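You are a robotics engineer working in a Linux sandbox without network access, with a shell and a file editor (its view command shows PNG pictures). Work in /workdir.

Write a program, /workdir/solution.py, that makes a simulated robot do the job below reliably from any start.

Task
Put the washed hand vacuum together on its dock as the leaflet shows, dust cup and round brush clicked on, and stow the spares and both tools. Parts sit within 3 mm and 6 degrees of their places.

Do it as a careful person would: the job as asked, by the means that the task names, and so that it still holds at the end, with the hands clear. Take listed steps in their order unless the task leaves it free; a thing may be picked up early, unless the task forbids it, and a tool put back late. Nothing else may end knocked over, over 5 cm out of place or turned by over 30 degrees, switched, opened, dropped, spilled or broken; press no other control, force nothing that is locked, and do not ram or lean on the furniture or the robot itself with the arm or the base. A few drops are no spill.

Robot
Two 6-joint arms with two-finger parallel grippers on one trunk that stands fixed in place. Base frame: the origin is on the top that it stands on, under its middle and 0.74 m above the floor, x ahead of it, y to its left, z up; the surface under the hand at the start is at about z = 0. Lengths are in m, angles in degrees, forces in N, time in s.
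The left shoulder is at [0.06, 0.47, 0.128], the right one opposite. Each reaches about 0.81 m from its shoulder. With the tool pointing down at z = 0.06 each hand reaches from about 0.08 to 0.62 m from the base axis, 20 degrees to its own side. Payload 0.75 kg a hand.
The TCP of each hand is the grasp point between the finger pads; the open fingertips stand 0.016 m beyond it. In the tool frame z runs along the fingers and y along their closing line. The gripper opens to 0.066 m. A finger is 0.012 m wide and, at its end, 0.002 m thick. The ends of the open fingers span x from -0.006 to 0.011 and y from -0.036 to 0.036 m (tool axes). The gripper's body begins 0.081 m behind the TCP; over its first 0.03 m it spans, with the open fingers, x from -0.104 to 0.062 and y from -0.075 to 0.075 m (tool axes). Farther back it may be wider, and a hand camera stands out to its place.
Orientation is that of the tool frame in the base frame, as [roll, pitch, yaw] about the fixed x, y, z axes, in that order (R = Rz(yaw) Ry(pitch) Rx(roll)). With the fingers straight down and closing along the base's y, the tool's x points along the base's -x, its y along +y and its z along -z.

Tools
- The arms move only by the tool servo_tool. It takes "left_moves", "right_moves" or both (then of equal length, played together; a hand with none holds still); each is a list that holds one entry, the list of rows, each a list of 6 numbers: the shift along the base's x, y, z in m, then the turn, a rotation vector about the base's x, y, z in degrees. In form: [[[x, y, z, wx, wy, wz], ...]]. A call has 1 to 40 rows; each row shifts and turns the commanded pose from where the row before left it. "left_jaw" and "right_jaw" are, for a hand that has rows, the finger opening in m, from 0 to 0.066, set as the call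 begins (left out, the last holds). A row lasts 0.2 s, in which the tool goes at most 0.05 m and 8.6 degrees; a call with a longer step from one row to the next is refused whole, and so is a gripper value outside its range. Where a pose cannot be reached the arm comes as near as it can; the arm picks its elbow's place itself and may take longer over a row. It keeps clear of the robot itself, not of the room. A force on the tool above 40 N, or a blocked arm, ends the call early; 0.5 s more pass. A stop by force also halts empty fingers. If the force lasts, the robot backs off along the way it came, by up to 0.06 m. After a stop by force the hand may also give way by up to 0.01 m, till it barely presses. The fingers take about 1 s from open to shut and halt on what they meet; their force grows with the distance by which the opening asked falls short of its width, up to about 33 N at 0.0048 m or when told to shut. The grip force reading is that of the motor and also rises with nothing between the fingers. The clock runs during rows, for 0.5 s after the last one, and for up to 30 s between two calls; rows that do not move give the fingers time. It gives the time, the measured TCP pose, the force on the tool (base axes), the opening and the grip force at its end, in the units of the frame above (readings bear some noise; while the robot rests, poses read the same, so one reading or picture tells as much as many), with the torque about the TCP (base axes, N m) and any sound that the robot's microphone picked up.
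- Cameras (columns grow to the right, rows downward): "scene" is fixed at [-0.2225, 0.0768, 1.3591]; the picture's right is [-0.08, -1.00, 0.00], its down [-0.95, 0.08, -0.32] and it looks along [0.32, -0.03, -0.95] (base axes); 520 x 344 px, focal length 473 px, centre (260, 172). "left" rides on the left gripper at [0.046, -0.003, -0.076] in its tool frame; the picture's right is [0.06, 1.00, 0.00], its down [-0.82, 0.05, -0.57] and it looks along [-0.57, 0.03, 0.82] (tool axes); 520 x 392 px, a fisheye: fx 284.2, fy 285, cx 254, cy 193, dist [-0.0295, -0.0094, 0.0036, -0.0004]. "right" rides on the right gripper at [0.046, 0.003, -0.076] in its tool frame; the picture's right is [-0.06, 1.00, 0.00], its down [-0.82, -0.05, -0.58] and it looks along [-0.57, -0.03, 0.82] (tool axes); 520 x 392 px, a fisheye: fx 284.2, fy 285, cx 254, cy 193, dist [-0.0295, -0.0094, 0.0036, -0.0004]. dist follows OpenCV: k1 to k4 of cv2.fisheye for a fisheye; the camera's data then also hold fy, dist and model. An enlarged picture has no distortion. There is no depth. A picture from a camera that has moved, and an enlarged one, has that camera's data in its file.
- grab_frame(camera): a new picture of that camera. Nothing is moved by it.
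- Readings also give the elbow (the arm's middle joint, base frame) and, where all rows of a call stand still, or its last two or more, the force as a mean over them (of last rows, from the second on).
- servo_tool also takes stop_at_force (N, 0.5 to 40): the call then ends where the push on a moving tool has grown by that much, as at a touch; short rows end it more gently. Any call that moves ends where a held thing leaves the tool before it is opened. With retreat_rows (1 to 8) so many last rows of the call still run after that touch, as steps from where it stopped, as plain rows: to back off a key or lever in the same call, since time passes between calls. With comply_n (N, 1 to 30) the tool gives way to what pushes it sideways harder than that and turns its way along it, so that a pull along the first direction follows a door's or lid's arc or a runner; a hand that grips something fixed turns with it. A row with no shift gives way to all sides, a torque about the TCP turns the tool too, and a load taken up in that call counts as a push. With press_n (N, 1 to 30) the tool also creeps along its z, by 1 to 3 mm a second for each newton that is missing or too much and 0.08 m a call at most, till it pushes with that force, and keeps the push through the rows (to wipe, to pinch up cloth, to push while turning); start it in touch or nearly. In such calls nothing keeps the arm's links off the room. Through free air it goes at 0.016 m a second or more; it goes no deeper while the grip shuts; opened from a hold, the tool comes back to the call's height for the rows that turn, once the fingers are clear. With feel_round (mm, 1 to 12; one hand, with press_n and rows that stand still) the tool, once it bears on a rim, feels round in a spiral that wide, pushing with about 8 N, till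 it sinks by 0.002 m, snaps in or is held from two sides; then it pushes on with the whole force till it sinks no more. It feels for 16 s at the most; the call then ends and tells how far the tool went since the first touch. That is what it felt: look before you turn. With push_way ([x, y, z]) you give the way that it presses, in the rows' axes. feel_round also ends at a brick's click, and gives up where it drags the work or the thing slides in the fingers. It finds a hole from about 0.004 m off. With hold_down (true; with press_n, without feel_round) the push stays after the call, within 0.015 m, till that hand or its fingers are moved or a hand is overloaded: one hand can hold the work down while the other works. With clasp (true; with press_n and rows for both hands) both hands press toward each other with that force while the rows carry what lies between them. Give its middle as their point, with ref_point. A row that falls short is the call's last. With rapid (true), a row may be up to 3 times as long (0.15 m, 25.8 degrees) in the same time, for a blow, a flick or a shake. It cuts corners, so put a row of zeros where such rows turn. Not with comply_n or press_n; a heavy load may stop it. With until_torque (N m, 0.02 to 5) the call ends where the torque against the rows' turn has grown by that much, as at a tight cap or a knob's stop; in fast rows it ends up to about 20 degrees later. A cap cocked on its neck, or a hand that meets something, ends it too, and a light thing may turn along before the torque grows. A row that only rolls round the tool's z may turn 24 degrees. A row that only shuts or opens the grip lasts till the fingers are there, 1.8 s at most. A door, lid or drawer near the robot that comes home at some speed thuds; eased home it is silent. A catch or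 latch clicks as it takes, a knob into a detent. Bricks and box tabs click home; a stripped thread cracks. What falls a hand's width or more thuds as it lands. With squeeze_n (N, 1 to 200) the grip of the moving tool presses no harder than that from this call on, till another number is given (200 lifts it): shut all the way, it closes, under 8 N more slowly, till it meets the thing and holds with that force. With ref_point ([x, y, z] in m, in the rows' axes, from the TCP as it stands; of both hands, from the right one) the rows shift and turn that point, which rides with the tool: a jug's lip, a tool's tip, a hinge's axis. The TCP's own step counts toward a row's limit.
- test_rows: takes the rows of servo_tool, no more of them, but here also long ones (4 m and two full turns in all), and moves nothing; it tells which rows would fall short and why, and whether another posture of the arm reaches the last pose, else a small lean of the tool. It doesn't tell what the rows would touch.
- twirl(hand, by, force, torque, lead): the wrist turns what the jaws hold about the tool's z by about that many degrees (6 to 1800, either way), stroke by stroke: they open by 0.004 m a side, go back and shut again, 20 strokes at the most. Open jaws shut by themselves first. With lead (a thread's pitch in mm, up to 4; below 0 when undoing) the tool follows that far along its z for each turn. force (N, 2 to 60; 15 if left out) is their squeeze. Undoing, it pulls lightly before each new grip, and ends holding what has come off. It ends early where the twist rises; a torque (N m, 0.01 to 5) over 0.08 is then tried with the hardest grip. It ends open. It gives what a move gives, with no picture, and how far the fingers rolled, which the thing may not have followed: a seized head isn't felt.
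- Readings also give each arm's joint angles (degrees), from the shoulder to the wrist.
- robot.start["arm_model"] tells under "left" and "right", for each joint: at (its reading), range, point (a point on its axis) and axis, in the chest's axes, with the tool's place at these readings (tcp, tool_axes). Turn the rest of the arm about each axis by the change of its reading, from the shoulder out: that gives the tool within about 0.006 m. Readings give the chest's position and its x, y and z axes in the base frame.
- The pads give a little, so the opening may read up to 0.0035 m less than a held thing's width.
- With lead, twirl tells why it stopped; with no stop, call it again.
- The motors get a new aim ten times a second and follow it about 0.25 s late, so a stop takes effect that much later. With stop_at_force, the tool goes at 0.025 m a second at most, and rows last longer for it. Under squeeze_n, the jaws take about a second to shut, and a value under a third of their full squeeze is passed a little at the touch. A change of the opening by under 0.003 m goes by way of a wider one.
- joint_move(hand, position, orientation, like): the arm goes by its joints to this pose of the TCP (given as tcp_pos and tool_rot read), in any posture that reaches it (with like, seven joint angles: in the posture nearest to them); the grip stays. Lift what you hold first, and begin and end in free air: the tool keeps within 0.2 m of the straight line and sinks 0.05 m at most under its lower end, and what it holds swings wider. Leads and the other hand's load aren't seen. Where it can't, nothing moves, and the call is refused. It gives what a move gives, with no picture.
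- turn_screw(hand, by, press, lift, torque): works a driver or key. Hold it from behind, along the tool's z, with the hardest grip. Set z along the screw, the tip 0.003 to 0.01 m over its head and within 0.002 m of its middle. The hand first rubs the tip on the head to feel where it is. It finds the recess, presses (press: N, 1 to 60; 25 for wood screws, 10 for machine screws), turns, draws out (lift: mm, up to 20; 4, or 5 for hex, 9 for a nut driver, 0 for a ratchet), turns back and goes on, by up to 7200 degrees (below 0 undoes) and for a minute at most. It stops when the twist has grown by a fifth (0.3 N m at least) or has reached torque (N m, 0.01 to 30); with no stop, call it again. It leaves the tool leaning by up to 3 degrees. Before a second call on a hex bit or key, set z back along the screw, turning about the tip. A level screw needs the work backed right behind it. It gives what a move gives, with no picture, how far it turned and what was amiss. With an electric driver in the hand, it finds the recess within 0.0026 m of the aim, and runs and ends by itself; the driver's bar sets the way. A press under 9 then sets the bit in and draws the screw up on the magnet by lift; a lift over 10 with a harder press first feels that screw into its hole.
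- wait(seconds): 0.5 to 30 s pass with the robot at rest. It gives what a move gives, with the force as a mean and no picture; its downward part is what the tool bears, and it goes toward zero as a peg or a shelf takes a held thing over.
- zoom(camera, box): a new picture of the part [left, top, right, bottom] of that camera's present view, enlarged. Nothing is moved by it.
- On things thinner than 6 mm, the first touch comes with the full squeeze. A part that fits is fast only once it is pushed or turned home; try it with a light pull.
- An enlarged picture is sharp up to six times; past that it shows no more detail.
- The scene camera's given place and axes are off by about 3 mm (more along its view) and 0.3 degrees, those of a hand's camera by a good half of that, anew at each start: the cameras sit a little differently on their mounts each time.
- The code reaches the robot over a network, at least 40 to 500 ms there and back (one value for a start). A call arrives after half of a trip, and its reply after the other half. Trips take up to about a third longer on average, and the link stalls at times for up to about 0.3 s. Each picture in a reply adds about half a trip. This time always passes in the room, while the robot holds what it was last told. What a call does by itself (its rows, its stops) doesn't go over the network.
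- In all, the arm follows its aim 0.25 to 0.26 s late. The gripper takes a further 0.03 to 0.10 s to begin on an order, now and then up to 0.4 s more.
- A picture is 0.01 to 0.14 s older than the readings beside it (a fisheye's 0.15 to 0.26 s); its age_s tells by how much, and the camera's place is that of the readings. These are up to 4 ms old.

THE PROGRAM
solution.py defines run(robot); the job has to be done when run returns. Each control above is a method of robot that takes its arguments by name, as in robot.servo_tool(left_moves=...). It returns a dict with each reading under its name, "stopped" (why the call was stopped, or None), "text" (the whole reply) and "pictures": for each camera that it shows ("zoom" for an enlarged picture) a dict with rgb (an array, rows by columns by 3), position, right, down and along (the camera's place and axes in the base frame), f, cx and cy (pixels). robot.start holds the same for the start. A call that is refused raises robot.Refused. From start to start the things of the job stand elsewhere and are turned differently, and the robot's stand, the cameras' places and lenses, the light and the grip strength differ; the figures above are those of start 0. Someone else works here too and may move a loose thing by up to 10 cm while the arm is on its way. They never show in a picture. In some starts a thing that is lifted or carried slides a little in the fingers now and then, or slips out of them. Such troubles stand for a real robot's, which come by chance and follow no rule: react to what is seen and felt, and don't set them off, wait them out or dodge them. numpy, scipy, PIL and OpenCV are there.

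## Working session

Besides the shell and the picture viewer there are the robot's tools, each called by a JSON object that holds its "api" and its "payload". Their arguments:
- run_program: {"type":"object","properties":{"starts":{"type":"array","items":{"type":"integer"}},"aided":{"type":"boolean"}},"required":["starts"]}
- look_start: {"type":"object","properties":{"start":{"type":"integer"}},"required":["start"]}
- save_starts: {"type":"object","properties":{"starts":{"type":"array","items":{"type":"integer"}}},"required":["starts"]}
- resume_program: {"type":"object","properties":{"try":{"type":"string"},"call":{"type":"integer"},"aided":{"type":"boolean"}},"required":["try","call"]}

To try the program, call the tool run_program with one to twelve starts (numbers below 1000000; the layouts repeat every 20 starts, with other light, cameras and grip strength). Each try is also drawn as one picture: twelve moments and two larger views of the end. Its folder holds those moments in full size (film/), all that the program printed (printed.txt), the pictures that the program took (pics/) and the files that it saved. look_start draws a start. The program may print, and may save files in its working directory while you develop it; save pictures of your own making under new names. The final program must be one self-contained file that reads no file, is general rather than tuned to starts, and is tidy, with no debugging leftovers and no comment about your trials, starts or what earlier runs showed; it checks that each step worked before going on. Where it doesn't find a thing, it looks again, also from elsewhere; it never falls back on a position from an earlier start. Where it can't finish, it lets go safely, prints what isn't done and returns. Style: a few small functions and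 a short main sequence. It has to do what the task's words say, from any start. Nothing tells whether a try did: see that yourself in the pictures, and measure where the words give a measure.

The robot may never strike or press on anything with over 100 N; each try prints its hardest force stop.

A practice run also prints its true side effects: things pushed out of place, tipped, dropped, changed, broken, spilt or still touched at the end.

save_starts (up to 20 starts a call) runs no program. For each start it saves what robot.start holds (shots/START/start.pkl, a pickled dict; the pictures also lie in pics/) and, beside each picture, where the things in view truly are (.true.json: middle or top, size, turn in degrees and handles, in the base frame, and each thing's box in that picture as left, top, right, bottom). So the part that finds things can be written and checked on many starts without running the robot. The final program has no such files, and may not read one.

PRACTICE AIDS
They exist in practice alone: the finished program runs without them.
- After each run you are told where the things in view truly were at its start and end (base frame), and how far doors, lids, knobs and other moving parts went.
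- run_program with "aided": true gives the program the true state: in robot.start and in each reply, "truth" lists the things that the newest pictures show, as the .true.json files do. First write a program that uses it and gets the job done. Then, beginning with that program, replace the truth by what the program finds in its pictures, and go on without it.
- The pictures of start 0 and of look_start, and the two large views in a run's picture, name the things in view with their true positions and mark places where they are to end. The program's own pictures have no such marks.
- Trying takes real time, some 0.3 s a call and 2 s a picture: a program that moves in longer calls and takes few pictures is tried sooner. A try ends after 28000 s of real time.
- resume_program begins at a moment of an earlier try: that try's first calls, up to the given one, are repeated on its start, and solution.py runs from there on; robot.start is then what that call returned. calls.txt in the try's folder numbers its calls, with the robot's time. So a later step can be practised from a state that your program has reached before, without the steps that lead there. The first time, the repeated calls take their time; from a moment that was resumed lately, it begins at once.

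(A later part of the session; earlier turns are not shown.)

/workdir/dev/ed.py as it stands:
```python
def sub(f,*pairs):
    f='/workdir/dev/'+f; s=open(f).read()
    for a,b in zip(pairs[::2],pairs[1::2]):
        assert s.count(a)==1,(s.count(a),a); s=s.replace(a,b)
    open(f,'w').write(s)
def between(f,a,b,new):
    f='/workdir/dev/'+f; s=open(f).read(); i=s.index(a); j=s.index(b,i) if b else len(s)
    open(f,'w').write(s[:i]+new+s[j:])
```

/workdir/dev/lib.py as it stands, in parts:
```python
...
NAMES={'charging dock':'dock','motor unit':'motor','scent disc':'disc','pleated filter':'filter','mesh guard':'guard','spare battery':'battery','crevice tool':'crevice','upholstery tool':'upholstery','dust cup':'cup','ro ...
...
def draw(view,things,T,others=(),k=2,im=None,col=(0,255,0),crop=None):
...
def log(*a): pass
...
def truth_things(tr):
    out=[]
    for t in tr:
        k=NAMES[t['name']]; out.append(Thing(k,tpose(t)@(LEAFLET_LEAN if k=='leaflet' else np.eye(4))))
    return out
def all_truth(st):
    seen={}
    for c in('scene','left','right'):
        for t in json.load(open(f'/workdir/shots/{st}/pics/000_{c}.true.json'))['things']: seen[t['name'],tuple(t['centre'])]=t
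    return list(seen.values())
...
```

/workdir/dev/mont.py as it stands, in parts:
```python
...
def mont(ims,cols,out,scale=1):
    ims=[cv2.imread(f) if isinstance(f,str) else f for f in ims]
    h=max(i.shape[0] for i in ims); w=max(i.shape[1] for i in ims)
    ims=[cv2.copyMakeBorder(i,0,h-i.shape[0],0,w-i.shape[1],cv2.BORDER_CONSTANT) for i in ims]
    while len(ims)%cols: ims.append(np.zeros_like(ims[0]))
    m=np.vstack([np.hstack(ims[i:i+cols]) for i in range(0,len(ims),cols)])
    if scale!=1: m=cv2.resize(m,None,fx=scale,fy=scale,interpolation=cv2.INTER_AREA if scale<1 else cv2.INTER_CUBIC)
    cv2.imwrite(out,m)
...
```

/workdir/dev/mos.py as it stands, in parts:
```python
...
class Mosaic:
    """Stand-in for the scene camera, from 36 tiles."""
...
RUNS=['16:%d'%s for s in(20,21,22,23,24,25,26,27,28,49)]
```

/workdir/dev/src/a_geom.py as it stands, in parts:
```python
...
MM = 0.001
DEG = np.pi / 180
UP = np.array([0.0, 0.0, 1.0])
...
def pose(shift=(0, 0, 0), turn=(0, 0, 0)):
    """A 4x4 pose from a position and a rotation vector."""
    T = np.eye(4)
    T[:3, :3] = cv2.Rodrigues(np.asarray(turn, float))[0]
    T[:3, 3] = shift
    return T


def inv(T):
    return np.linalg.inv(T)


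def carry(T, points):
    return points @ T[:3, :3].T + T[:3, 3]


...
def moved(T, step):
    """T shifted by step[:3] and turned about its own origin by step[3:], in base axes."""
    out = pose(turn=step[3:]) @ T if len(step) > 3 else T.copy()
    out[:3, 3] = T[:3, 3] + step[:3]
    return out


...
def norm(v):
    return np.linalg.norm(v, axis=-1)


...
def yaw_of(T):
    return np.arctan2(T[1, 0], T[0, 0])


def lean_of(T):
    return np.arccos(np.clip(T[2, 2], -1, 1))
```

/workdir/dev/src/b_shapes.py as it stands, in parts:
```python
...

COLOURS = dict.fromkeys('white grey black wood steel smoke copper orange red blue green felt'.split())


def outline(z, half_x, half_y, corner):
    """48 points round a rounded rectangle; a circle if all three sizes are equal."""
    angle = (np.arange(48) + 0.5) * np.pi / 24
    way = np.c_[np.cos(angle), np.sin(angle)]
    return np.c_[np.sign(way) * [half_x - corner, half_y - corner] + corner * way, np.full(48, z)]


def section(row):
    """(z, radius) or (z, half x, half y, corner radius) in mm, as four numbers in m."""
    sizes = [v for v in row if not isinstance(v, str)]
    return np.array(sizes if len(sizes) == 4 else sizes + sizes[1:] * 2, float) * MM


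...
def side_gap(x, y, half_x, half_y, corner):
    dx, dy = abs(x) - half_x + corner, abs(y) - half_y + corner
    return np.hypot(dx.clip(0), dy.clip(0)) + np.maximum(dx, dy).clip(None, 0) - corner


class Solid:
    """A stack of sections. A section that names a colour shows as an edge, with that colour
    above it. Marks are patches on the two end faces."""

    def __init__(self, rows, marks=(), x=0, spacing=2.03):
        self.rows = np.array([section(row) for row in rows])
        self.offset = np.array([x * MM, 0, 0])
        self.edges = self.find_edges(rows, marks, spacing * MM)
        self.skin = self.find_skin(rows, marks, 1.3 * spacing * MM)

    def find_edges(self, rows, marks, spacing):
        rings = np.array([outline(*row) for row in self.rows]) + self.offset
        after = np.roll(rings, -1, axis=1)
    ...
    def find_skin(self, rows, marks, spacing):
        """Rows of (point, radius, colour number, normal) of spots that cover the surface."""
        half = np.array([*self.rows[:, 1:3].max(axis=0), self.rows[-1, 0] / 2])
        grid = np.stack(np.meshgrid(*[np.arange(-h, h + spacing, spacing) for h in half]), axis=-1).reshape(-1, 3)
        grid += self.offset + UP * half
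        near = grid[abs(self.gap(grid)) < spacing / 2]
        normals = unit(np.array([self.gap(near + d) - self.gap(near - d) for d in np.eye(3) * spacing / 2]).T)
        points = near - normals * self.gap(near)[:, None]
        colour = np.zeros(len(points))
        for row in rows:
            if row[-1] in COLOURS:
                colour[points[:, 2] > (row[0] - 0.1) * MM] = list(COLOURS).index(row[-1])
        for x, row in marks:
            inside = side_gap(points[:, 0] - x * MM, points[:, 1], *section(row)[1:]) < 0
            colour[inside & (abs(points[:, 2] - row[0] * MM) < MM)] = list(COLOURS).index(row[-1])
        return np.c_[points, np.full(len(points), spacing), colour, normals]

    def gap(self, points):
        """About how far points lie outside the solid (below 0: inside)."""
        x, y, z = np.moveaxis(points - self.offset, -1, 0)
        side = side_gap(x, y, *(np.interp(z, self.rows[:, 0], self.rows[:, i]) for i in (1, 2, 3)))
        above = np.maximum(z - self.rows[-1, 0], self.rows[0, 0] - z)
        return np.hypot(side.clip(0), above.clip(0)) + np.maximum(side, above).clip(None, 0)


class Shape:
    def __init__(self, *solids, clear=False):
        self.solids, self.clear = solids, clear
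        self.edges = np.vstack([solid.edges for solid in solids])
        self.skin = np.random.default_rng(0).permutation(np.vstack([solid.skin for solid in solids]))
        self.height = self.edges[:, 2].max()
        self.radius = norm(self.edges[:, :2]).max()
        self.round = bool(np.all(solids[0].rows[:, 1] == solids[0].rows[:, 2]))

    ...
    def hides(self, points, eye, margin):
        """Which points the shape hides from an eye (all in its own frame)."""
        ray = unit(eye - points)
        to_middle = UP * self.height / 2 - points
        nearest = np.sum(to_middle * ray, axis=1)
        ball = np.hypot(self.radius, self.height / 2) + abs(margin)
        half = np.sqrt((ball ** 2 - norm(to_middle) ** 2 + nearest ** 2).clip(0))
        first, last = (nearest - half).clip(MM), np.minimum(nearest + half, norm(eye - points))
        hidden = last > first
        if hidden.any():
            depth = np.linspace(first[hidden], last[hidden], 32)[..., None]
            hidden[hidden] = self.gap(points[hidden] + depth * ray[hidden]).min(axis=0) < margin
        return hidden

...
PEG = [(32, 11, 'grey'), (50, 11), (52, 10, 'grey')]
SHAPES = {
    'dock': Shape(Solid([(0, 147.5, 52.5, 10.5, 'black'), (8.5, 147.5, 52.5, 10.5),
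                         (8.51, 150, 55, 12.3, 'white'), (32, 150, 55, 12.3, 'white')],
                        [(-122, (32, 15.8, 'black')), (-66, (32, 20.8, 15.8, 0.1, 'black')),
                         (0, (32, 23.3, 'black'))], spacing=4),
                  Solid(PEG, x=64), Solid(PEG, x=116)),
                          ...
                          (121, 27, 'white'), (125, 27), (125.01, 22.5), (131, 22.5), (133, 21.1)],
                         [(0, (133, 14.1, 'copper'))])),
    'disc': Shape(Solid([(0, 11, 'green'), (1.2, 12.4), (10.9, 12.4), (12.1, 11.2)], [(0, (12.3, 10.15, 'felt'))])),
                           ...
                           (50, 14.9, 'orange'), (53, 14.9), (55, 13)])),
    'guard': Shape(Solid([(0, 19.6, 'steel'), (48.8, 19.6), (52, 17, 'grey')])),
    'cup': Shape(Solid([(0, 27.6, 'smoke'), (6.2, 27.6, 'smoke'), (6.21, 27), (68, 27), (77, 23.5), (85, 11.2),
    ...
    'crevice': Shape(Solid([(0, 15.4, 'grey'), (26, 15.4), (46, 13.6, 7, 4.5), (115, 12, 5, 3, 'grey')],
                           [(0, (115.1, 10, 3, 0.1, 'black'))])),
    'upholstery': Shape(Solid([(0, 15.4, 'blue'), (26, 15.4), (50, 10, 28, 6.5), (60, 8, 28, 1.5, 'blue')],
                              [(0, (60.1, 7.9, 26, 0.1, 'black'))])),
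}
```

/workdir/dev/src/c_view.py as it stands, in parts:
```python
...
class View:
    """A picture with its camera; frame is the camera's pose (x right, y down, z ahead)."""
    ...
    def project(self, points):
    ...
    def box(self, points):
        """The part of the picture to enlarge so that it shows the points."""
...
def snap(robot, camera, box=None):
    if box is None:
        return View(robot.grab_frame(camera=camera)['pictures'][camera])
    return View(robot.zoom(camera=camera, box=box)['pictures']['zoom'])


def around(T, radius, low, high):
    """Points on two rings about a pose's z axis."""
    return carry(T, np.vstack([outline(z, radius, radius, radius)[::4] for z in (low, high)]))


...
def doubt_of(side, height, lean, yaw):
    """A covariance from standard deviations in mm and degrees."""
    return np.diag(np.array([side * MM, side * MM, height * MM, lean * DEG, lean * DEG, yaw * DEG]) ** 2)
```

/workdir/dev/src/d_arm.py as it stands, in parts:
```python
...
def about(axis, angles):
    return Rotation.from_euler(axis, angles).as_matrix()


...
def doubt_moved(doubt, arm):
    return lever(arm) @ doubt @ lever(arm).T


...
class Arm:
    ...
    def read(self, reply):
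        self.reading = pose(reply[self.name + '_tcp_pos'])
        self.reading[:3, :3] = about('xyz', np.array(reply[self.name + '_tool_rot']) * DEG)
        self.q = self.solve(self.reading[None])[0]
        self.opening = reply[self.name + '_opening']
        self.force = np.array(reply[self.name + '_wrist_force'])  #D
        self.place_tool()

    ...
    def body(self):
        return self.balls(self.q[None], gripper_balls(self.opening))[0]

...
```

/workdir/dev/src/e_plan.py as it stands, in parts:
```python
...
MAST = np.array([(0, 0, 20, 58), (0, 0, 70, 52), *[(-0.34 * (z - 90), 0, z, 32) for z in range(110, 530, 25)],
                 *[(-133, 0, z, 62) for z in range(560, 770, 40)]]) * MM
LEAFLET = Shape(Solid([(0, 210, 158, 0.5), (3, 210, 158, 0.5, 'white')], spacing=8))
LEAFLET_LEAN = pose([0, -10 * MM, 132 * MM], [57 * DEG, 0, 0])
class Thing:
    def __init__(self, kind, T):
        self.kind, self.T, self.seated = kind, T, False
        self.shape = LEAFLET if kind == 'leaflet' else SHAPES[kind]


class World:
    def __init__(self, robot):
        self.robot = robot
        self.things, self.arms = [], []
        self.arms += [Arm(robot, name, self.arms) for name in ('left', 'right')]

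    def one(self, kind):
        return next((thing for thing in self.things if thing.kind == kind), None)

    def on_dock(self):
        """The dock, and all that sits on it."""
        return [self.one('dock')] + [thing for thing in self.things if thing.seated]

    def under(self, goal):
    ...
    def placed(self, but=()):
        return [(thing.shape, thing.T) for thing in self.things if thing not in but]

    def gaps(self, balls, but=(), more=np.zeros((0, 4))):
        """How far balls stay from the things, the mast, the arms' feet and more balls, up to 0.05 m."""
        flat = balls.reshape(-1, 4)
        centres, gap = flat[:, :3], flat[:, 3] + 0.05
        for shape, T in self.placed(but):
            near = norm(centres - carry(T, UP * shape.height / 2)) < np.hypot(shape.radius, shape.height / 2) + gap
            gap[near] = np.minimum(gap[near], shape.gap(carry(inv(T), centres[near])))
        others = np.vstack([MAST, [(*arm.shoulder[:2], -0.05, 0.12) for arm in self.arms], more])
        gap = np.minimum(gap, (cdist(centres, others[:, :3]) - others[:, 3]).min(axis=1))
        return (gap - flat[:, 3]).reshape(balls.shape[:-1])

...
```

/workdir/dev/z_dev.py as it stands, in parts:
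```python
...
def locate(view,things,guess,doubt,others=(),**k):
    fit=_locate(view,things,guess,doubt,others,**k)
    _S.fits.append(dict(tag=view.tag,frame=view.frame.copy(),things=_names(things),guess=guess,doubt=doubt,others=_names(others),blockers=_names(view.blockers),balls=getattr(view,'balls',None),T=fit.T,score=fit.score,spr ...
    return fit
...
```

```bash
cd /workdir/dev; cat > /tmp/e.py <<'E'
import sys; sys.path.insert(0,'/workdir/dev')
from ed import *
sub('src/b_shapes.py',"COLOURS = dict.fromkeys('white grey black wood steel smoke copper orange red blue green felt'.split())\n",
'''# Log brightness, warmth and greenness of each surface, and how much they vary.
COLOURS = {
    'wood': [(0.03, 0.52, 0.02), (0.3, 0.07, 0.04)],
    'white': [(0.5, 0.17, 0.01), (0.35, 0.1, 0.04)],
    'grey': [(-0.05, 0.13, 0), (0.3, 0.08, 0.04)],
    'black': [(-0.85, 0.17, 0), (0.28, 0.17, 0.05)],
    'steel': [(0.2, 0.22, 0.01), (0.45, 0.13, 0.04)],
    'smoke': [(-0.16, 0.23, 0.02), (0.2, 0.09, 0.04)],
    'copper': [(-0.2, 0.7, -0.02), (0.35, 0.22, 0.05)],
    'orange': [(0, 1.25, 0.03), (0.3, 0.2, 0.06)],
    'red': [(-0.1, 1, -0.36), (0.3, 0.2, 0.09)],
    'blue': [(-0.25, -0.43, -0.07), (0.35, 0.15, 0.05)],
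    'green': [(-0.25, -0.03, 0.5), (0.35, 0.15, 0.1)],
    'felt': [(-0.3, 0, 0.21), (0.25, 0.12, 0.055)],
    'drab': [(-0.3, 0.1, 0), (1.2, 0.25, 0.06)],
}
''',
"above it. Marks are patches on the two end faces.\"\"\"\n\n    def __init__(self, rows, marks=(), x=0, spacing=2.03):",
"above it. Marks are patches on the two end faces; a bore runs from its section to the top.\"\"\"\n\n    def __init__(self, rows, marks=(), bore=None, x=0, spacing=2.03):",
"        self.offset = np.array([x * MM, 0, 0])\n","        self.offset, self.bore = np.array([x * MM, 0, 0]), bore and section(bore)\n",
"        return np.hypot(side.clip(0), above.clip(0)) + np.maximum(side, above).clip(None, 0)\n",
"""        gap = np.hypot(side.clip(0), above.clip(0)) + np.maximum(side, above).clip(None, 0)
        if self.bore is None:
            return gap
        return np.maximum(gap, np.minimum(z - self.bore[0], -side_gap(x, y, *self.bore[1:])))
""",
"[(0, (133, 14.1, 'copper'))])","[(0, (133, 14.1, 'white'))], bore=(109, 13.5))",
"(52, 17, 'grey')]))","(52, 17, 'steel')], [(0, (0, 17, 'steel'))]))",
"[(0, (115.1, 10, 3, 0.1, 'black'))]","[SOCKET, (0, (115.1, 10, 3, 0.1, 'black'))]",
"[(0, (60.1, 7.9, 26, 0.1, 'black'))]","[SOCKET, (0, (60.1, 7.9, 26, 0.1, 'black'))]",
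"SHAPES = {","SOCKET = (0, (0, 12, 'black'))\nSHAPES = {",
"        self.radius = norm","        self.middle = UP * self.height / 2\n        self.radius = norm",
"        self.round = ","        self.reach = np.hypot(self.radius, self.height / 2)\n        self.round = ",
"to_middle = UP * self.height / 2 - points","to_middle = self.middle - points",
"ball = np.hypot(self.radius, self.height / 2) + abs(margin)","ball = self.reach + abs(margin)",
)
sub('src/e_plan.py',"Solid([(0, 210, 158, 0.5), (3","Solid([(0, 210, 158, 0.5, 'white'), (3",
"carry(T, UP * shape.height / 2)) < np.hypot(shape.radius, shape.height / 2) + gap","carry(T, shape.middle)) < shape.reach + gap",
"np.vstack([MAST, [(*arm.shoulder[:2], -0.05, 0.12) for arm in self.arms], more])","np.vstack([self.stand, more])",
"('left', 'right')]\n","""('left', 'right')]
        self.stand = np.vstack([MAST, *[ARM_FOOT + [*arm.shoulder[:2], 0, 0] for arm in self.arms]])

    def look(self, at=None):
        \"\"\"A picture from the scene camera; if points are given, one that is enlarged to show them.\"\"\"
        view = snap(self.robot, 'scene', None if at is None else View(self.robot.start['pictures']['scene']).box(at))
        view.balls = np.vstack([self.stand, *[arm.body() for arm in self.arms]])
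        return view
""",
"LEAFLET = Shape","""ARM_FOOT = np.array([(0, 0, 40, 60), (0, 0, 115, 55), (-130, 0, 5, 52), (-185, 0, 5, 52),
                     *[(*point, 32) for point in outline(0, 85, 85, 85)[::3]]]) * MM
LEAFLET = Shape""",
"        self.shape = LEAFLET if kind == 'leaflet' else SHAPES[kind]\n","""        self.shape = LEAFLET if kind == 'leaflet' else SHAPES[kind]

    @property
    def middle(self):
        return carry(self.T, self.shape.middle)

    def bounds(self, margin):
        return around(self.T, self.shape.radius + margin, -margin, self.shape.height + margin)
""")
E
python3 /tmp/e.py
cat > src/f_survey.py <<'E'


# ---------------------------------------------------------------- finding things by their colours

STOCK = ['leaflet', 'dock', 'motor', 'battery', 'upholstery', 'filter', 'filter', 'disc', 'brush', 'cup',
         'crevice', 'guard']
TABLE = np.stack(np.meshgrid(np.arange(-0.1, 0.68, 0.004), np.arange(-0.58, 0.58, 0.004), 0), axis=-1)[:, :, 0]
TO_TONE = np.array([[1 / 3, 1 / 3, 1 / 3], [1, 0, -1], [-0.5, 1, -0.5]], np.float32).T
WOOD_RGB = np.array([1.25, 0.95, 0.68])
DRAB = list(COLOURS).index('drab')


def paint(view, things):
    """For each pixel, the colour and the distance of what is known to be there."""
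    eye = view.frame[:3, 3]
    spots = [np.c_[view.balls + [0, 0, 0, 5 * MM], np.full(len(view.balls), DRAB)]]
    for shape, T in things + [(shape, view.frame @ place) for shape, place in view.blockers]:
        skin = shape.skin[np.sum(shape.skin[:, 5:] * (carry(inv(T), eye) - shape.skin[:, :3]), axis=1) > 0]
        spots.append(np.c_[carry(T, skin[:, :3]), skin[:, 3:5]])
    spots = np.vstack(spots)
    away, pixels = norm(spots[:, :3] - eye), view.project(spots[:, :3]).round().astype(int).tolist()
    ahead = (spots[:, :3] - eye) @ view.frame[:3, 2]
    sizes = spots[:, 3] * view.focal[0] / (ahead if view.fisheye is None else away)
    canvas = np.full((*view.free.shape, 2), (DRAB, np.inf), np.float32)
    table = view.project(TABLE[::4, ::4].reshape(-1, 3)).clip(-9999, 9999).astype(np.int32)
    cv2.fillConvexPoly(canvas, cv2.convexHull(table), (0, np.inf))
    for i in np.argsort(-away):
        if ahead[i] > 0.3 * away[i]:
            cv2.circle(canvas, pixels[i], int(sizes[i] + 0.9), (spots[i, 4], away[i]), -1)
    return canvas[..., 0].astype(int), canvas[..., 1]


class Clues:
    """What a picture shows beyond the known things: for each pixel and colour, odds from -1 to 1.
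    Colours are judged against the table's; an enlarged picture takes its exposure from the wide one."""

    def __init__(self, world, view, wide=None, but=()):
        self.view = view
        expected, self.depth = paint(view, world.placed(but))
        table = TABLE.reshape(-1, 3)
        table = table[view.free[self.pixels(table)] > 0]
        shown = view.rgb[self.pixels(table)]
        if wide:
            self.gain = wide.gain * (wide.view.rgb[wide.pixels(table)].sum() + 1) / (shown.sum() + 1)
        else:
            shown = shown[expected[self.pixels(table)] == 0] + 1
            warmth = shown[:, 0] / shown[:, 2]
            self.gain = WOOD_RGB / np.median(shown[warmth > 0.88 * np.percentile(warmth, 80)], axis=0)
        tone = np.log((view.tone - 25) * self.gain.astype(np.float32) + 0.15) @ TO_TONE
        misfit = np.dstack([np.square(tone - np.float32(mean)) @ np.float32(spread) ** -2
                            for mean, spread in COLOURS.values()])
        known = np.minimum(np.take_along_axis(misfit, expected[..., None], 2), misfit[..., :1]).clip(None, 12)
        self.odds = ((known - misfit) / 5).clip(-1, 1)

    def pixels(self, points):
        columns, rows = np.moveaxis(self.view.project(points).round().astype(int), -1, 0)
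        return rows.clip(0, len(self.view.free) - 1), columns.clip(0, len(self.view.free.T) - 1)

    def match(self, shape, T, shifts=np.zeros((1, 3)), count=300):
        """For a pose and shifts of it: the areas that speak for it, that are in sight, and in all."""
        skin = shape.skin[:count]
        points = carry(T, skin[:, :3]) + shifts[:, None]
        rays, at = self.view.frame[:3, 3] - points, self.pixels(points)
        away = norm(rays)
        area = np.sum(rays * (skin[:, 5:] @ T[:3, :3].T), axis=-1).clip(0) / away
        seen = area * self.view.free[at] * (away < self.depth[at] + 8 * MM)
        return np.sum([seen * self.odds[(*at, skin[:, 4].astype(int))], seen, area], axis=-1)

    def rank(self, shape, rests, spots):
        """Poses (each of the rests at each of the spots) that the colours speak for, best first,
        and the number of each one's rest."""
        promise = self.odds[..., np.unique(shape.skin[:, 4]).astype(int)].max(axis=-1)
        promise = np.maximum(promise, np.isfinite(self.depth) * cv2.dilate(promise, np.ones((15, 15))))
        found = []
        for number, rest in enumerate(rests):
            near = spots[promise[self.pixels(spots + carry(rest.T, shape.middle))] > 0.5]
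            good, _, whole = self.match(shape, rest.T, near, 60)
            near = near[good > 0.15 * whole]
            good, _, whole = self.match(shape, rest.T, near)
            found.append(np.c_[good, np.full(len(near), number), near][good > 0.2 * whole])
        found = np.vstack(found)
        found = found[np.argsort(-found[:, 0])]
        return found[:, 1].astype(int), found[:, 2:]


Rest = namedtuple('Rest', 'T doubt')


def resting(shape, lean, spin, yaw=0):
    """A shape that is turned so and touches the plane z = 0, its middle over the origin."""
    T = np.eye(4)
    T[:3, :3] = about('ZYZ', np.array([yaw, lean, spin]) * DEG)
    T[:3, 3] = -np.r_[carry(T, shape.middle)[:2], carry(T, shape.edges[:, :3])[:, 2].min()]
    return T


def stable_leans(shape):
    """(lean, spin) of a part that stands, lies on one of its sides, or stands on its head."""
    def height(turn):
        return carry(resting(shape, *turn), shape.middle)[2]

    sides = [min(product(range(78, 103), [spin]), key=height) for spin in ([0] if shape.round else [0, 90])]
    return [(0, 0), *sides, (180, 0)]


def rests_of(thing, propped=False):
    """The ways in which a thing can rest on level ground, or propped against something."""
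    level, shape = doubt_of(5, 0.1, 0.05, 8), thing.shape
    if thing.kind == 'leaflet':
        return [Rest(pose(turn=UP * yaw * DEG) @ LEAFLET_LEAN, 4 * level) for yaw in range(-130, -49, 5)]
    if thing.kind == 'dock':
        return [Rest(pose(turn=UP * yaw * DEG), level) for yaw in range(0, 360, 6)]
    turns = product(range(15, 180, 15), [0] if shape.round else range(0, 180, 45)) if propped else stable_leans(shape)
    doubt = doubt_of(5, 8, 9, 9) if propped else doubt_of(5, 1.5, 2, 8)
    rests = []
    for lean, spin in turns:
        for yaw in range(0, 360 if lean % 180 else 1 if shape.round else 180, 15):
            T = resting(shape, lean, spin, yaw)
            rests.append(Rest(T, doubt_moved(doubt, T[:3, 3] - carry(T, shape.middle)) if lean else level))
    return rests


def ground(world, shape):
    """Points of the table or, where the dock stands, of its top."""
    stride = int(shape.radius / 0.06) + 1
    spots, dock = TABLE[::stride, ::stride].reshape(-1, 3).copy(), world.one('dock')
    if dock:
        plate = dock.shape.solids[0]
        spots[side_gap(*carry(inv(dock.T), spots).T[:2], *plate.rows[-1, 1:]) < 0, 2] = plate.rows[-1, 0]
    return spots


def appraise(world, clues, thing, guess, doubt):
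    """Fit a thing near a guess. Gives how well edges and colours agree with it, and its pose."""
    fit = locate(clues.view, [(thing.shape, np.eye(4))], guess, doubt, world.placed([thing]), tries=2)
    good, seen, whole = clues.match(thing.shape, fit.T, count=1000)[:, 0]
    log('  appraise', thing.kind, fit.score, fit.count, good / (seen + 1e-9), seen / whole, carry(fit.T, thing.shape.middle) / MM, lean_of(fit.T) / DEG, np.arctan2(fit.T[1, 2], fit.T[0, 2]) / DEG)  #D
    return fit.score + 0.4 * good / max(seen, 0.5 * whole), fit.T


def identify(world, clues, thing, rests, spots):
    """The best of the poses that an enlarged picture suggests for a thing."""
    numbers, spots = clues.rank(thing.shape, rests, spots)
    firsts = np.sort(np.unique(numbers, return_index=True)[1])[:8]
    return max([(0, None)] + [appraise(world, clues, thing, moved(rests[numbers[i]].T, spots[i]), rests[numbers[i]].doubt)
                              for i in firsts], key=lambda found: found[0])


def search(world, look, view, thing, propped=False):
    """Look for a thing in a wide picture, and enlarge the likeliest places."""
    wide, rests, spots = Clues(world, view), rests_of(thing, propped), ground(world, thing.shape)
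    numbers, places = wide.rank(thing.shape, rests, spots)
    best = (0, None)
    for _ in range(3):
        if len(places) and best[0] < 0.95:
            thing.T = moved(rests[numbers[0]].T, places[0])
            clues = Clues(world, look(thing.bounds(0.02)), wide)
            near = spots[norm(spots - places[0]) < 0.02 + 0.15 * thing.shape.reach]
            log(' place', thing.kind, places[0] / MM)  #D
            best = max(best, identify(world, clues, thing, rests, near), key=lambda found: found[0])
            others = norm(places - places[0]) > thing.shape.reach + 0.015
            numbers, places = numbers[others], places[others]
    return best
E
cat > t_find.py <<'E'
from mos import *
import lib,time
np.set_printoptions(precision=0)
LOG=[]
lib.log=lambda *a: LOG.append(' '.join('%.2f'%x if isinstance(x,(float,np.floating)) else str(x) for x in a))
tag=sys.argv[1]; verbose=os.environ.get('V','').split()
for r in sys.argv[2:] or RUNS:
    m=Mosaic(r,tag); w=World(m)
    for a in w.arms: a.read(m.servo)
    v=w.look(); t0=time.time(); print(r,end=' ')
    for kind in STOCK:
        t=Thing(kind,None); LOG.clear(); merit,T=search(w,w.look,v,t)
        if kind in verbose: print('\n'+'\n'.join(LOG))
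        if T is None: print('|',kind[:3],'NONE',end=' '); continue
        t.T=T; tr=[x for x in m.truth if NAMES[x['name']]==kind]
        if tr:
            x=min(tr,key=lambda x:norm(t.middle-x['centre'])); e=norm(t.middle-x['centre'])/MM; le=abs(lean_of(T)/DEG-x['tilt']) if kind!='leaflet' else 0
            ye=0 if t.shape.round or x['tilt']>10 and kind!='leaflet' else abs((yaw_of(T)/DEG-x['yaw']+90)%(360 if kind=='dock' else 180)-90)
        else: e=le=ye=999
        print('|',kind[:3],'%.2f'%merit,end=' ')
        if e>15 or le>6 or ye>5: print('BAD(%d,%d,%d)'%(e,le,ye),end=' ')
        if merit>0.6: w.things.append(t)
    print('t %.0f z %d'%(time.time()-t0,m.count))
    c=Clues(w,v); ex,_=paint(v,w.placed())
    im=v.rgb[...,::-1].astype(np.uint8).copy(); im[cv2.Canny((ex*19).astype(np.uint8),5,10)>0]=(0,255,0); im[c.odds[...,:-1].max(-1)>0.5]=(255,0,255)
    cv2.imwrite('/tmp/f_%s.png'%r,im)
E
python3 t_find.py before
```

```text
Still running in the background as job /tmp/bash_jobs.1000/241d1ba6a54e (pid 4594).
```

```bash
kill -- -$(cat /tmp/bash_jobs.1000/241d1ba6a54e/pid); cat /tmp/bash_jobs.1000/241d1ba6a54e/std*; cd /workdir/dev; ls /tmp/f_*; export OPENBLAS_NUM_THREADS=1; timeout 400 python3 -m cProfile -s tottime t_find.py before 16:20 | head -24
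```

```text
/tmp/f_16:20.png
/tmp/f_16:21.png
/tmp/f_16:22.png
/tmp/f_16:23.png
/tmp/f_16:24.png
/tmp/f_16:25.png
/tmp/f_16:26.png
16:20 | lea NONE | doc 1.16 | mot 0.64 BAD(529,87,0) | bat 0.88 | uph 1.12 | fil 1.08 | fil 1.08 | dis 1.30 | bru 0.87 | cup 0.46 BAD(20,177,0) | cre 0.69 BAD(327,95,15) | gua 0.71 BAD(328,91,0) t 57 z 23
         4145181 function calls (4106486 primitive calls) in 58.073 seconds

   Ordered by: internal time

   ncalls  tottime  percall  cumtime  percall filename:lineno(function)
    89743   15.782    0.000   15.782    0.000 {method 'reduce' of 'numpy.ufunc' objects}
     3015   14.366    0.005   42.869    0.014 f_survey.py:59(match)
    14483    5.734    0.000   13.527    0.001 c_view.py:24(project)
    39327    5.057    0.000    5.057    0.000 a_geom.py:28(carry)
    63583    2.546    0.000    2.598    0.000 _methods.py:98(_clip)
    38157    1.428    0.000    9.149    0.000 _linalg.py:2623(norm)
     1445    1.046    0.001    3.768    0.003 c_view.py:67(in_sight)
    16403    1.034    0.000    1.050    0.000 shape_base.py:380(stack)
       36    0.811    0.023    1.686    0.047 f_survey.py:37(__init__)
       35    0.777    0.022   44.693    1.277 f_survey.py:69(rank)
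     7135    0.593    0.000    0.593    0.000 {remap}
    63752    0.568    0.000    0.568    0.000 {method 'astype' of 'numpy.ndarray' objects}
     1427    0.564    0.000    2.416    0.002 c_view.py:92(edge_peaks)
     8690    0.383    0.000    1.923    0.000 b_shapes.py:116(hides)
    39476    0.358    0.000    0.727    0.000 _linalg.py:557(inv)
      317    0.355    0.001    8.052    0.025 c_view.py:121(fit_edges)
     4771    0.339    0.000    0.339    0.000 {method 'round' of 'numpy.ndarray' objects}
       37    0.292    0.008    0.581    0.016 f_survey.py:13(paint)
```

```bash
cd /workdir/dev; cat > /tmp/e.py <<'E'
import sys; sys.path.insert(0,'/workdir/dev')
from ed import *
sub('src/b_shapes.py',"[np.arange(-h, h + spacing, spacing) for","[-np.arange(-h, h + spacing, spacing) for")
sub('src/a_geom.py',"return np.linalg.norm(v, axis=-1)","return np.sqrt(np.einsum('...i,...i', v, v))")
sub('src/f_survey.py',"area = np.sum(rays * (skin[:, 5:] @ T[:3, :3].T), axis=-1).clip(0) / away","area = np.einsum('...i,...i', rays, skin[:, 5:] @ T[:3, :3].T).clip(0) / away",
"        promise = np.maximum(promise, np.isfinite(self.depth) * cv2.dilate(promise, np.ones((15, 15))))\n","",
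"""            near = spots[promise[self.pixels(spots + carry(rest.T, shape.middle))] > 0.5]
            good, _, whole = self.match(shape, rest.T, near, 60)
            near = near[good > 0.15 * whole]
            good, _, whole = self.match(shape, rest.T, near)
""","""            near = spots[promise[self.pixels(spots + carry(rest.T, shape.middle))] > -0.3]
            for count, kept in ((16, 600), (70, 60)):
                near = near[np.argsort(-self.match(shape, rest.T, near, count)[0])[:kept]]
            good, _, whole = self.match(shape, rest.T, near)
""",
"        found = []\n        for number","        spots = spots[cv2.dilate(promise, np.ones((13, 13)))[self.pixels(spots + UP * 0.02)] > 0.5]\n        found = []\n        for number",
)
sub('src/f_survey.py',"        spots = spots[cv2.dilate(promise, np.ones((13, 13)))[self.pixels(spots + UP * 0.02)] > 0.5]\n","",
"""        promise = self.odds[..., np.unique(shape.skin[:, 4]).astype(int)].max(axis=-1)
""","""        promise = cv2.dilate(self.odds[..., np.unique(shape.skin[:, 4]).astype(int)].max(axis=-1), np.ones((5, 5)))
""","> -0.3]","> 0.7]")
E
python3 /tmp/e.py; export OPENBLAS_NUM_THREADS=1; V="leaflet motor cup crevice guard" timeout 400 python3 -m cProfile -s tottime t_find.py before 16:20 | head -120 | cut -c1-200
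```

```text
16:20 
 place leaflet [600.  40.   0.]
  appraise leaflet 0.54 241 0.50 0.97 [557.  34. 133.] 57.02 179.92
  appraise leaflet 0.48 224 0.51 0.96 [580.  35. 133.] 57.00 179.95
  appraise leaflet 0.48 225 0.51 0.96 [580.  35. 133.] 57.00 179.96
  appraise leaflet 0.54 241 0.50 0.97 [557.  34. 133.] 57.01 179.92
  appraise leaflet 0.37 221 0.49 0.96 [583.  35. 133.] 57.00 -178.83
  appraise leaflet 0.53 241 0.50 0.97 [557.  34. 133.] 57.03 179.93
  appraise leaflet 0.48 225 0.51 0.96 [580.  35. 133.] 57.01 179.96
  appraise leaflet 0.54 241 0.50 0.97 [557.  34. 133.] 57.03 179.93
| lea 0.74 BAD(999,999,999) | doc 1.17 
 place motor [276. 320.   0.]
  appraise motor 0.70 371 0.85 1.00 [275. 318.  67.] 0.09 124.95
  appraise motor 0.29 344 0.61 1.00 [278. 319.  66.] 177.83 -53.96
  appraise motor 0.26 329 0.30 0.99 [278. 326.  27.] 86.32 66.13
  appraise motor 0.26 331 0.31 0.99 [278. 327.  26.] 85.93 70.30
  appraise motor 0.16 348 0.30 1.00 [293. 355.  26.] 86.07 -120.64
  appraise motor 0.15 349 0.35 1.00 [285. 358.  26.] 87.89 -108.71
  appraise motor 0.21 326 0.09 0.99 [267. 334.  26.] 85.38 49.77
  appraise motor 0.08 354 0.17 1.00 [294. 350.  26.] 86.55 -133.09
| mot 1.04 | bat 0.87 | uph 1.13 | fil 1.08 | fil 1.06 | dis 1.31 | bru 0.86 
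 place cup [100.  20.   0.]
  appraise cup 0.21 367 0.66 1.00 [94. 14. 52.] 177.47 138.65
  appraise cup 0.46 383 0.98 1.00 [100.  31.  53.] 0.05 108.09
  appraise cup 0.11 298 0.40 0.90 [83. 15. 27.] 89.31 -145.35
  appraise cup 0.10 326 0.40 0.93 [94.  6. 27.] 90.82 -103.89
  appraise cup 0.12 290 0.41 0.86 [77. 17. 27.] 92.36 -153.34
  appraise cup 0.10 305 0.37 0.92 [87.  8. 27.] 91.36 -123.70
  appraise cup 0.12 291 0.38 0.87 [77. 23. 27.] 91.24 -169.71
  appraise cup 0.09 330 0.32 0.97 [99.  5. 27.] 91.41 -91.45
| cup 0.85 
 place crevice [ 508. -284.    0.]
  appraise crevice 0.12 200 0.17 1.00 [ 517. -281.   58.] 0.00 -116.85
  appraise crevice 0.12 189 0.19 1.00 [ 513. -280.   58.] 0.00 161.27
  appraise crevice 0.13 200 0.17 1.00 [ 517. -281.   58.] 0.00 77.06
  appraise crevice 0.12 190 0.19 1.00 [ 512. -279.   58.] 0.00 -87.91
  appraise crevice 0.11 194 0.18 1.00 [ 513. -288.   58.] 0.01 -152.62
  appraise crevice 0.12 199 0.17 1.00 [ 506. -279.   58.] 0.01 -106.47
  appraise crevice 0.15 192 0.19 1.00 [ 519. -280.   58.] 0.00 74.00
  appraise crevice 0.12 198 0.15 1.00 [ 507. -279.   58.] 0.00 -38.48
 place crevice [ 312. -176.    0.]
  appraise crevice 0.63 204 0.97 1.00 [ 310. -177.   58.] 0.06 82.81
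  appraise crevice 0.28 196 0.79 1.00 [ 310. -178.   58.] 0.01 38.59
  appraise crevice 0.63 204 0.97 1.00 [ 310. -177.   58.] 0.07 78.40
  appraise crevice 0.63 204 0.97 1.00 [ 310. -177.   58.] 0.07 73.77
  appraise crevice 0.26 194 0.75 1.00 [ 310. -178.   58.] 0.02 4.93
  appraise crevice 0.26 195 0.71 1.00 [ 310. -178.   58.] 0.01 52.66
  appraise crevice 0.25 190 0.63 1.00 [ 310. -178.   58.] 0.00 9.09
  appraise crevice 0.25 196 0.53 1.00 [ 310. -178.   58.] 0.01 25.06
| cre 1.02 
 place guard [ 516. -284.    0.]
  appraise guard 0.46 162 0.78 1.00 [ 516. -284.   26.] 0.00 46.38
  appraise guard 0.19 194 0.47 1.00 [ 523. -284.   20.] 89.89 -2.52
  appraise guard 0.20 142 0.47 1.00 [ 525. -287.   20.] 91.53 163.88
  appraise guard 0.18 194 0.33 1.00 [ 527. -286.   20.] 90.14 30.67
  appraise guard 0.21 141 0.48 1.00 [ 526. -285.   20.] 90.91 178.26
  appraise guard 0.19 193 0.38 1.00 [ 526. -286.   20.] 89.38 17.39
  appraise guard 0.20 194 0.48 1.00 [ 523. -286.   20.] 89.81 -17.81
  appraise guard 0.41 192 0.75 1.00 [ 517. -284.   26.] 177.37 -8.36
 place guard [ -88. -132.    0.]
  appraise guard 0.03 191 0.11 1.00 [ -83. -129.   20.] 90.21 102.72
  appraise guard 0.13 110 -0.04 1.00 [ -92. -140.   20.] 91.84 58.59
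  appraise guard 0.15 191 0.19 1.00 [ -77. -132.   19.] 89.53 89.61
  appraise guard 0.14 191 0.15 1.00 [ -77. -125.   19.] 89.66 89.51
  appraise guard 0.04 162 0.08 1.00 [ -75. -119.   26.] 0.00 -41.51
 place guard [ -12. -172.    0.]
  appraise guard 0.01 193 0.16 1.00 [ -16. -169.   20.] 89.67 89.70
  appraise guard 0.01 108 0.15 1.00 [ -12. -172.   20.] 90.01 -122.57
  appraise guard 0.01 193 0.14 1.00 [ -16. -170.   20.] 89.39 105.77
  appraise guard 0.01 193 0.12 1.00 [ -17. -171.   20.] 89.89 118.73
  appraise guard 0.01 108 0.16 1.00 [ -16. -174.   20.] 90.07 -105.32
  appraise guard 0.01 162 0.21 1.00 [ -13. -164.   26.] 0.00 155.29
| gua 0.77 t 19 z 18
         3759646 function calls (3721060 primitive calls) in 21.115 seconds

   Ordered by: internal time

   ncalls  tottime  percall  cumtime  percall filename:lineno(function)
     3859    3.392    0.001    7.169    0.002 f_survey.py:59(match)
    13252    1.438    0.000    3.548    0.000 c_view.py:24(project)
    38540    1.401    0.000    1.401    0.000 {built-in method numpy._core._multiarray_umath.c_einsum}
    36798    1.225    0.000    1.225    0.000 a_geom.py:28(carry)
     1175    0.946    0.001    2.473    0.002 c_view.py:67(in_sight)
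    42141    0.930    0.000    0.930    0.000 {method 'reduce' of 'numpy.ufunc' objects}
       31    0.887    0.029    1.823    0.059 f_survey.py:37(__init__)
    55829    0.811    0.000    0.858    0.000 _methods.py:98(_clip)
       30    0.586    0.020    8.768    0.292 f_survey.py:69(rank)
     5785    0.535    0.000    0.535    0.000 {remap}
     1157    0.492    0.000    2.068    0.002 c_view.py:92(edge_peaks)
     7795    0.344    0.000    1.748    0.000 b_shapes.py:116(hides)
    34681    0.335    0.000    1.393    0.000 a_geom.py:47(norm)
      257    0.334    0.001    6.617    0.026 c_view.py:121(fit_edges)
       32    0.322    0.010    0.631    0.020 f_survey.py:13(paint)
     1586    0.321    0.000    0.987    0.001 b_shapes.py:91(gap)
    34967    0.305    0.000    0.660    0.000 _linalg.py:557(inv)
        2    0.289    0.145    0.289    0.145 {imread}
     4628    0.281    0.000    0.809    0.000 c_view.py:97(<genexpr>)
     4897    0.230    0.000    0.230    0.000 {built-in method numpy._core._multiarray_umath.interp}
    14812    0.207    0.000    0.220    0.000 shape_base.py:380(stack)
   209094    0.205    0.000    0.205    0.000 {circle}
     1704    0.204    0.000    0.286    0.000 b_shapes.py:44(side_gap)
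    57786    0.174    0.000    0.174    0.000 {method 'astype' of 'numpy.ndarray' objects}
    53003    0.171    0.000    0.257    0.000 numeric.py:1420(normalize_axis_tuple)
     6715    0.160    0.000    0.208    0.000 _index_tricks_impl.py:344(__getitem__)
    26454    0.132    0.000    0.443    0.000 numeric.py:1482(moveaxis)
      129    0.132    0.001    1.568    0.012 c_view.py:144(likely_starts)
     1175    0.126    0.000    1.442    0.001 b_shapes.py:130(seen_edges)
    64/61    0.113    0.002    0.119    0.002 {built-in method _imp.create_dynamic}
     1285    0.110    0.000    0.256    0.000 a_geom.py:32(turn_of)
       69    0.104    0.002    0.105    0.002 _shape_base_impl.py:676(dstack)
      363    0.100    0.000    0.100    0.000 {built-in method marshal.loads}
      170    0.092    0.001    0.092    0.001 {GaussianBlur}
       18    0.090    0.005    0.090    0.005 {warpAffine}
     5375    0.077    0.000    0.077    0.000 {method 'round' of 'numpy.ndarray' objects}
      720    0.075    0.000    0.075    0.000 {method 'read' of '_io.BufferedReader' objects}
     2697    0.067    0.000    0.067    0.000 {method 'argsort' of 'numpy.ndarray' objects}
     5785    0.064    0.000    0.102    0.000 fromnumeric.py:1533(resize)
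     2971    0.063    0.000    0.498    0.000 _methods.py:117(_mean)
       51    0.062    0.001    0.062    0.001 {built-in method builtins.compile}
    20154    0.060    0.000    0.512    0.000 fromnumeric.py:69(_wrapreduction)
```

```bash
cd /workdir/dev; export OPENBLAS_NUM_THREADS=1; cat > /tmp/a.py <<'E'
import sys; sys.path.insert(0,'/workdir/dev')
from mos import *
ims=[]
for r in('16:20','16:24','16:28','16:49','16:26','16:22'):
    m=Mosaic(r,'before'); w=World(m)
    for a in w.arms: a.read(m.servo)
    t=[t for t in truth_things(all_truth(r[3:])) if t.kind=='leaflet'][0]
    z=w.look(t.bounds(0.0)); ims.append(draw(z,[(t.shape,np.eye(4))],t.T))
mont(ims,3,'/tmp/m.png',0.62); print([t for t in all_truth(20) if t['name']=='leaflet'])
E
python3 /tmp/a.py
```

```text
[{'name': 'leaflet', 'centre': [0.583, 0.04, 0.133], 'size': [0.42, 0.193, 0.265], 'yaw': -90.0, 'tilt': 0, 'foot_top_z': [0.0, 0.265], 'box': [280, 162, 509, 403]}]
```

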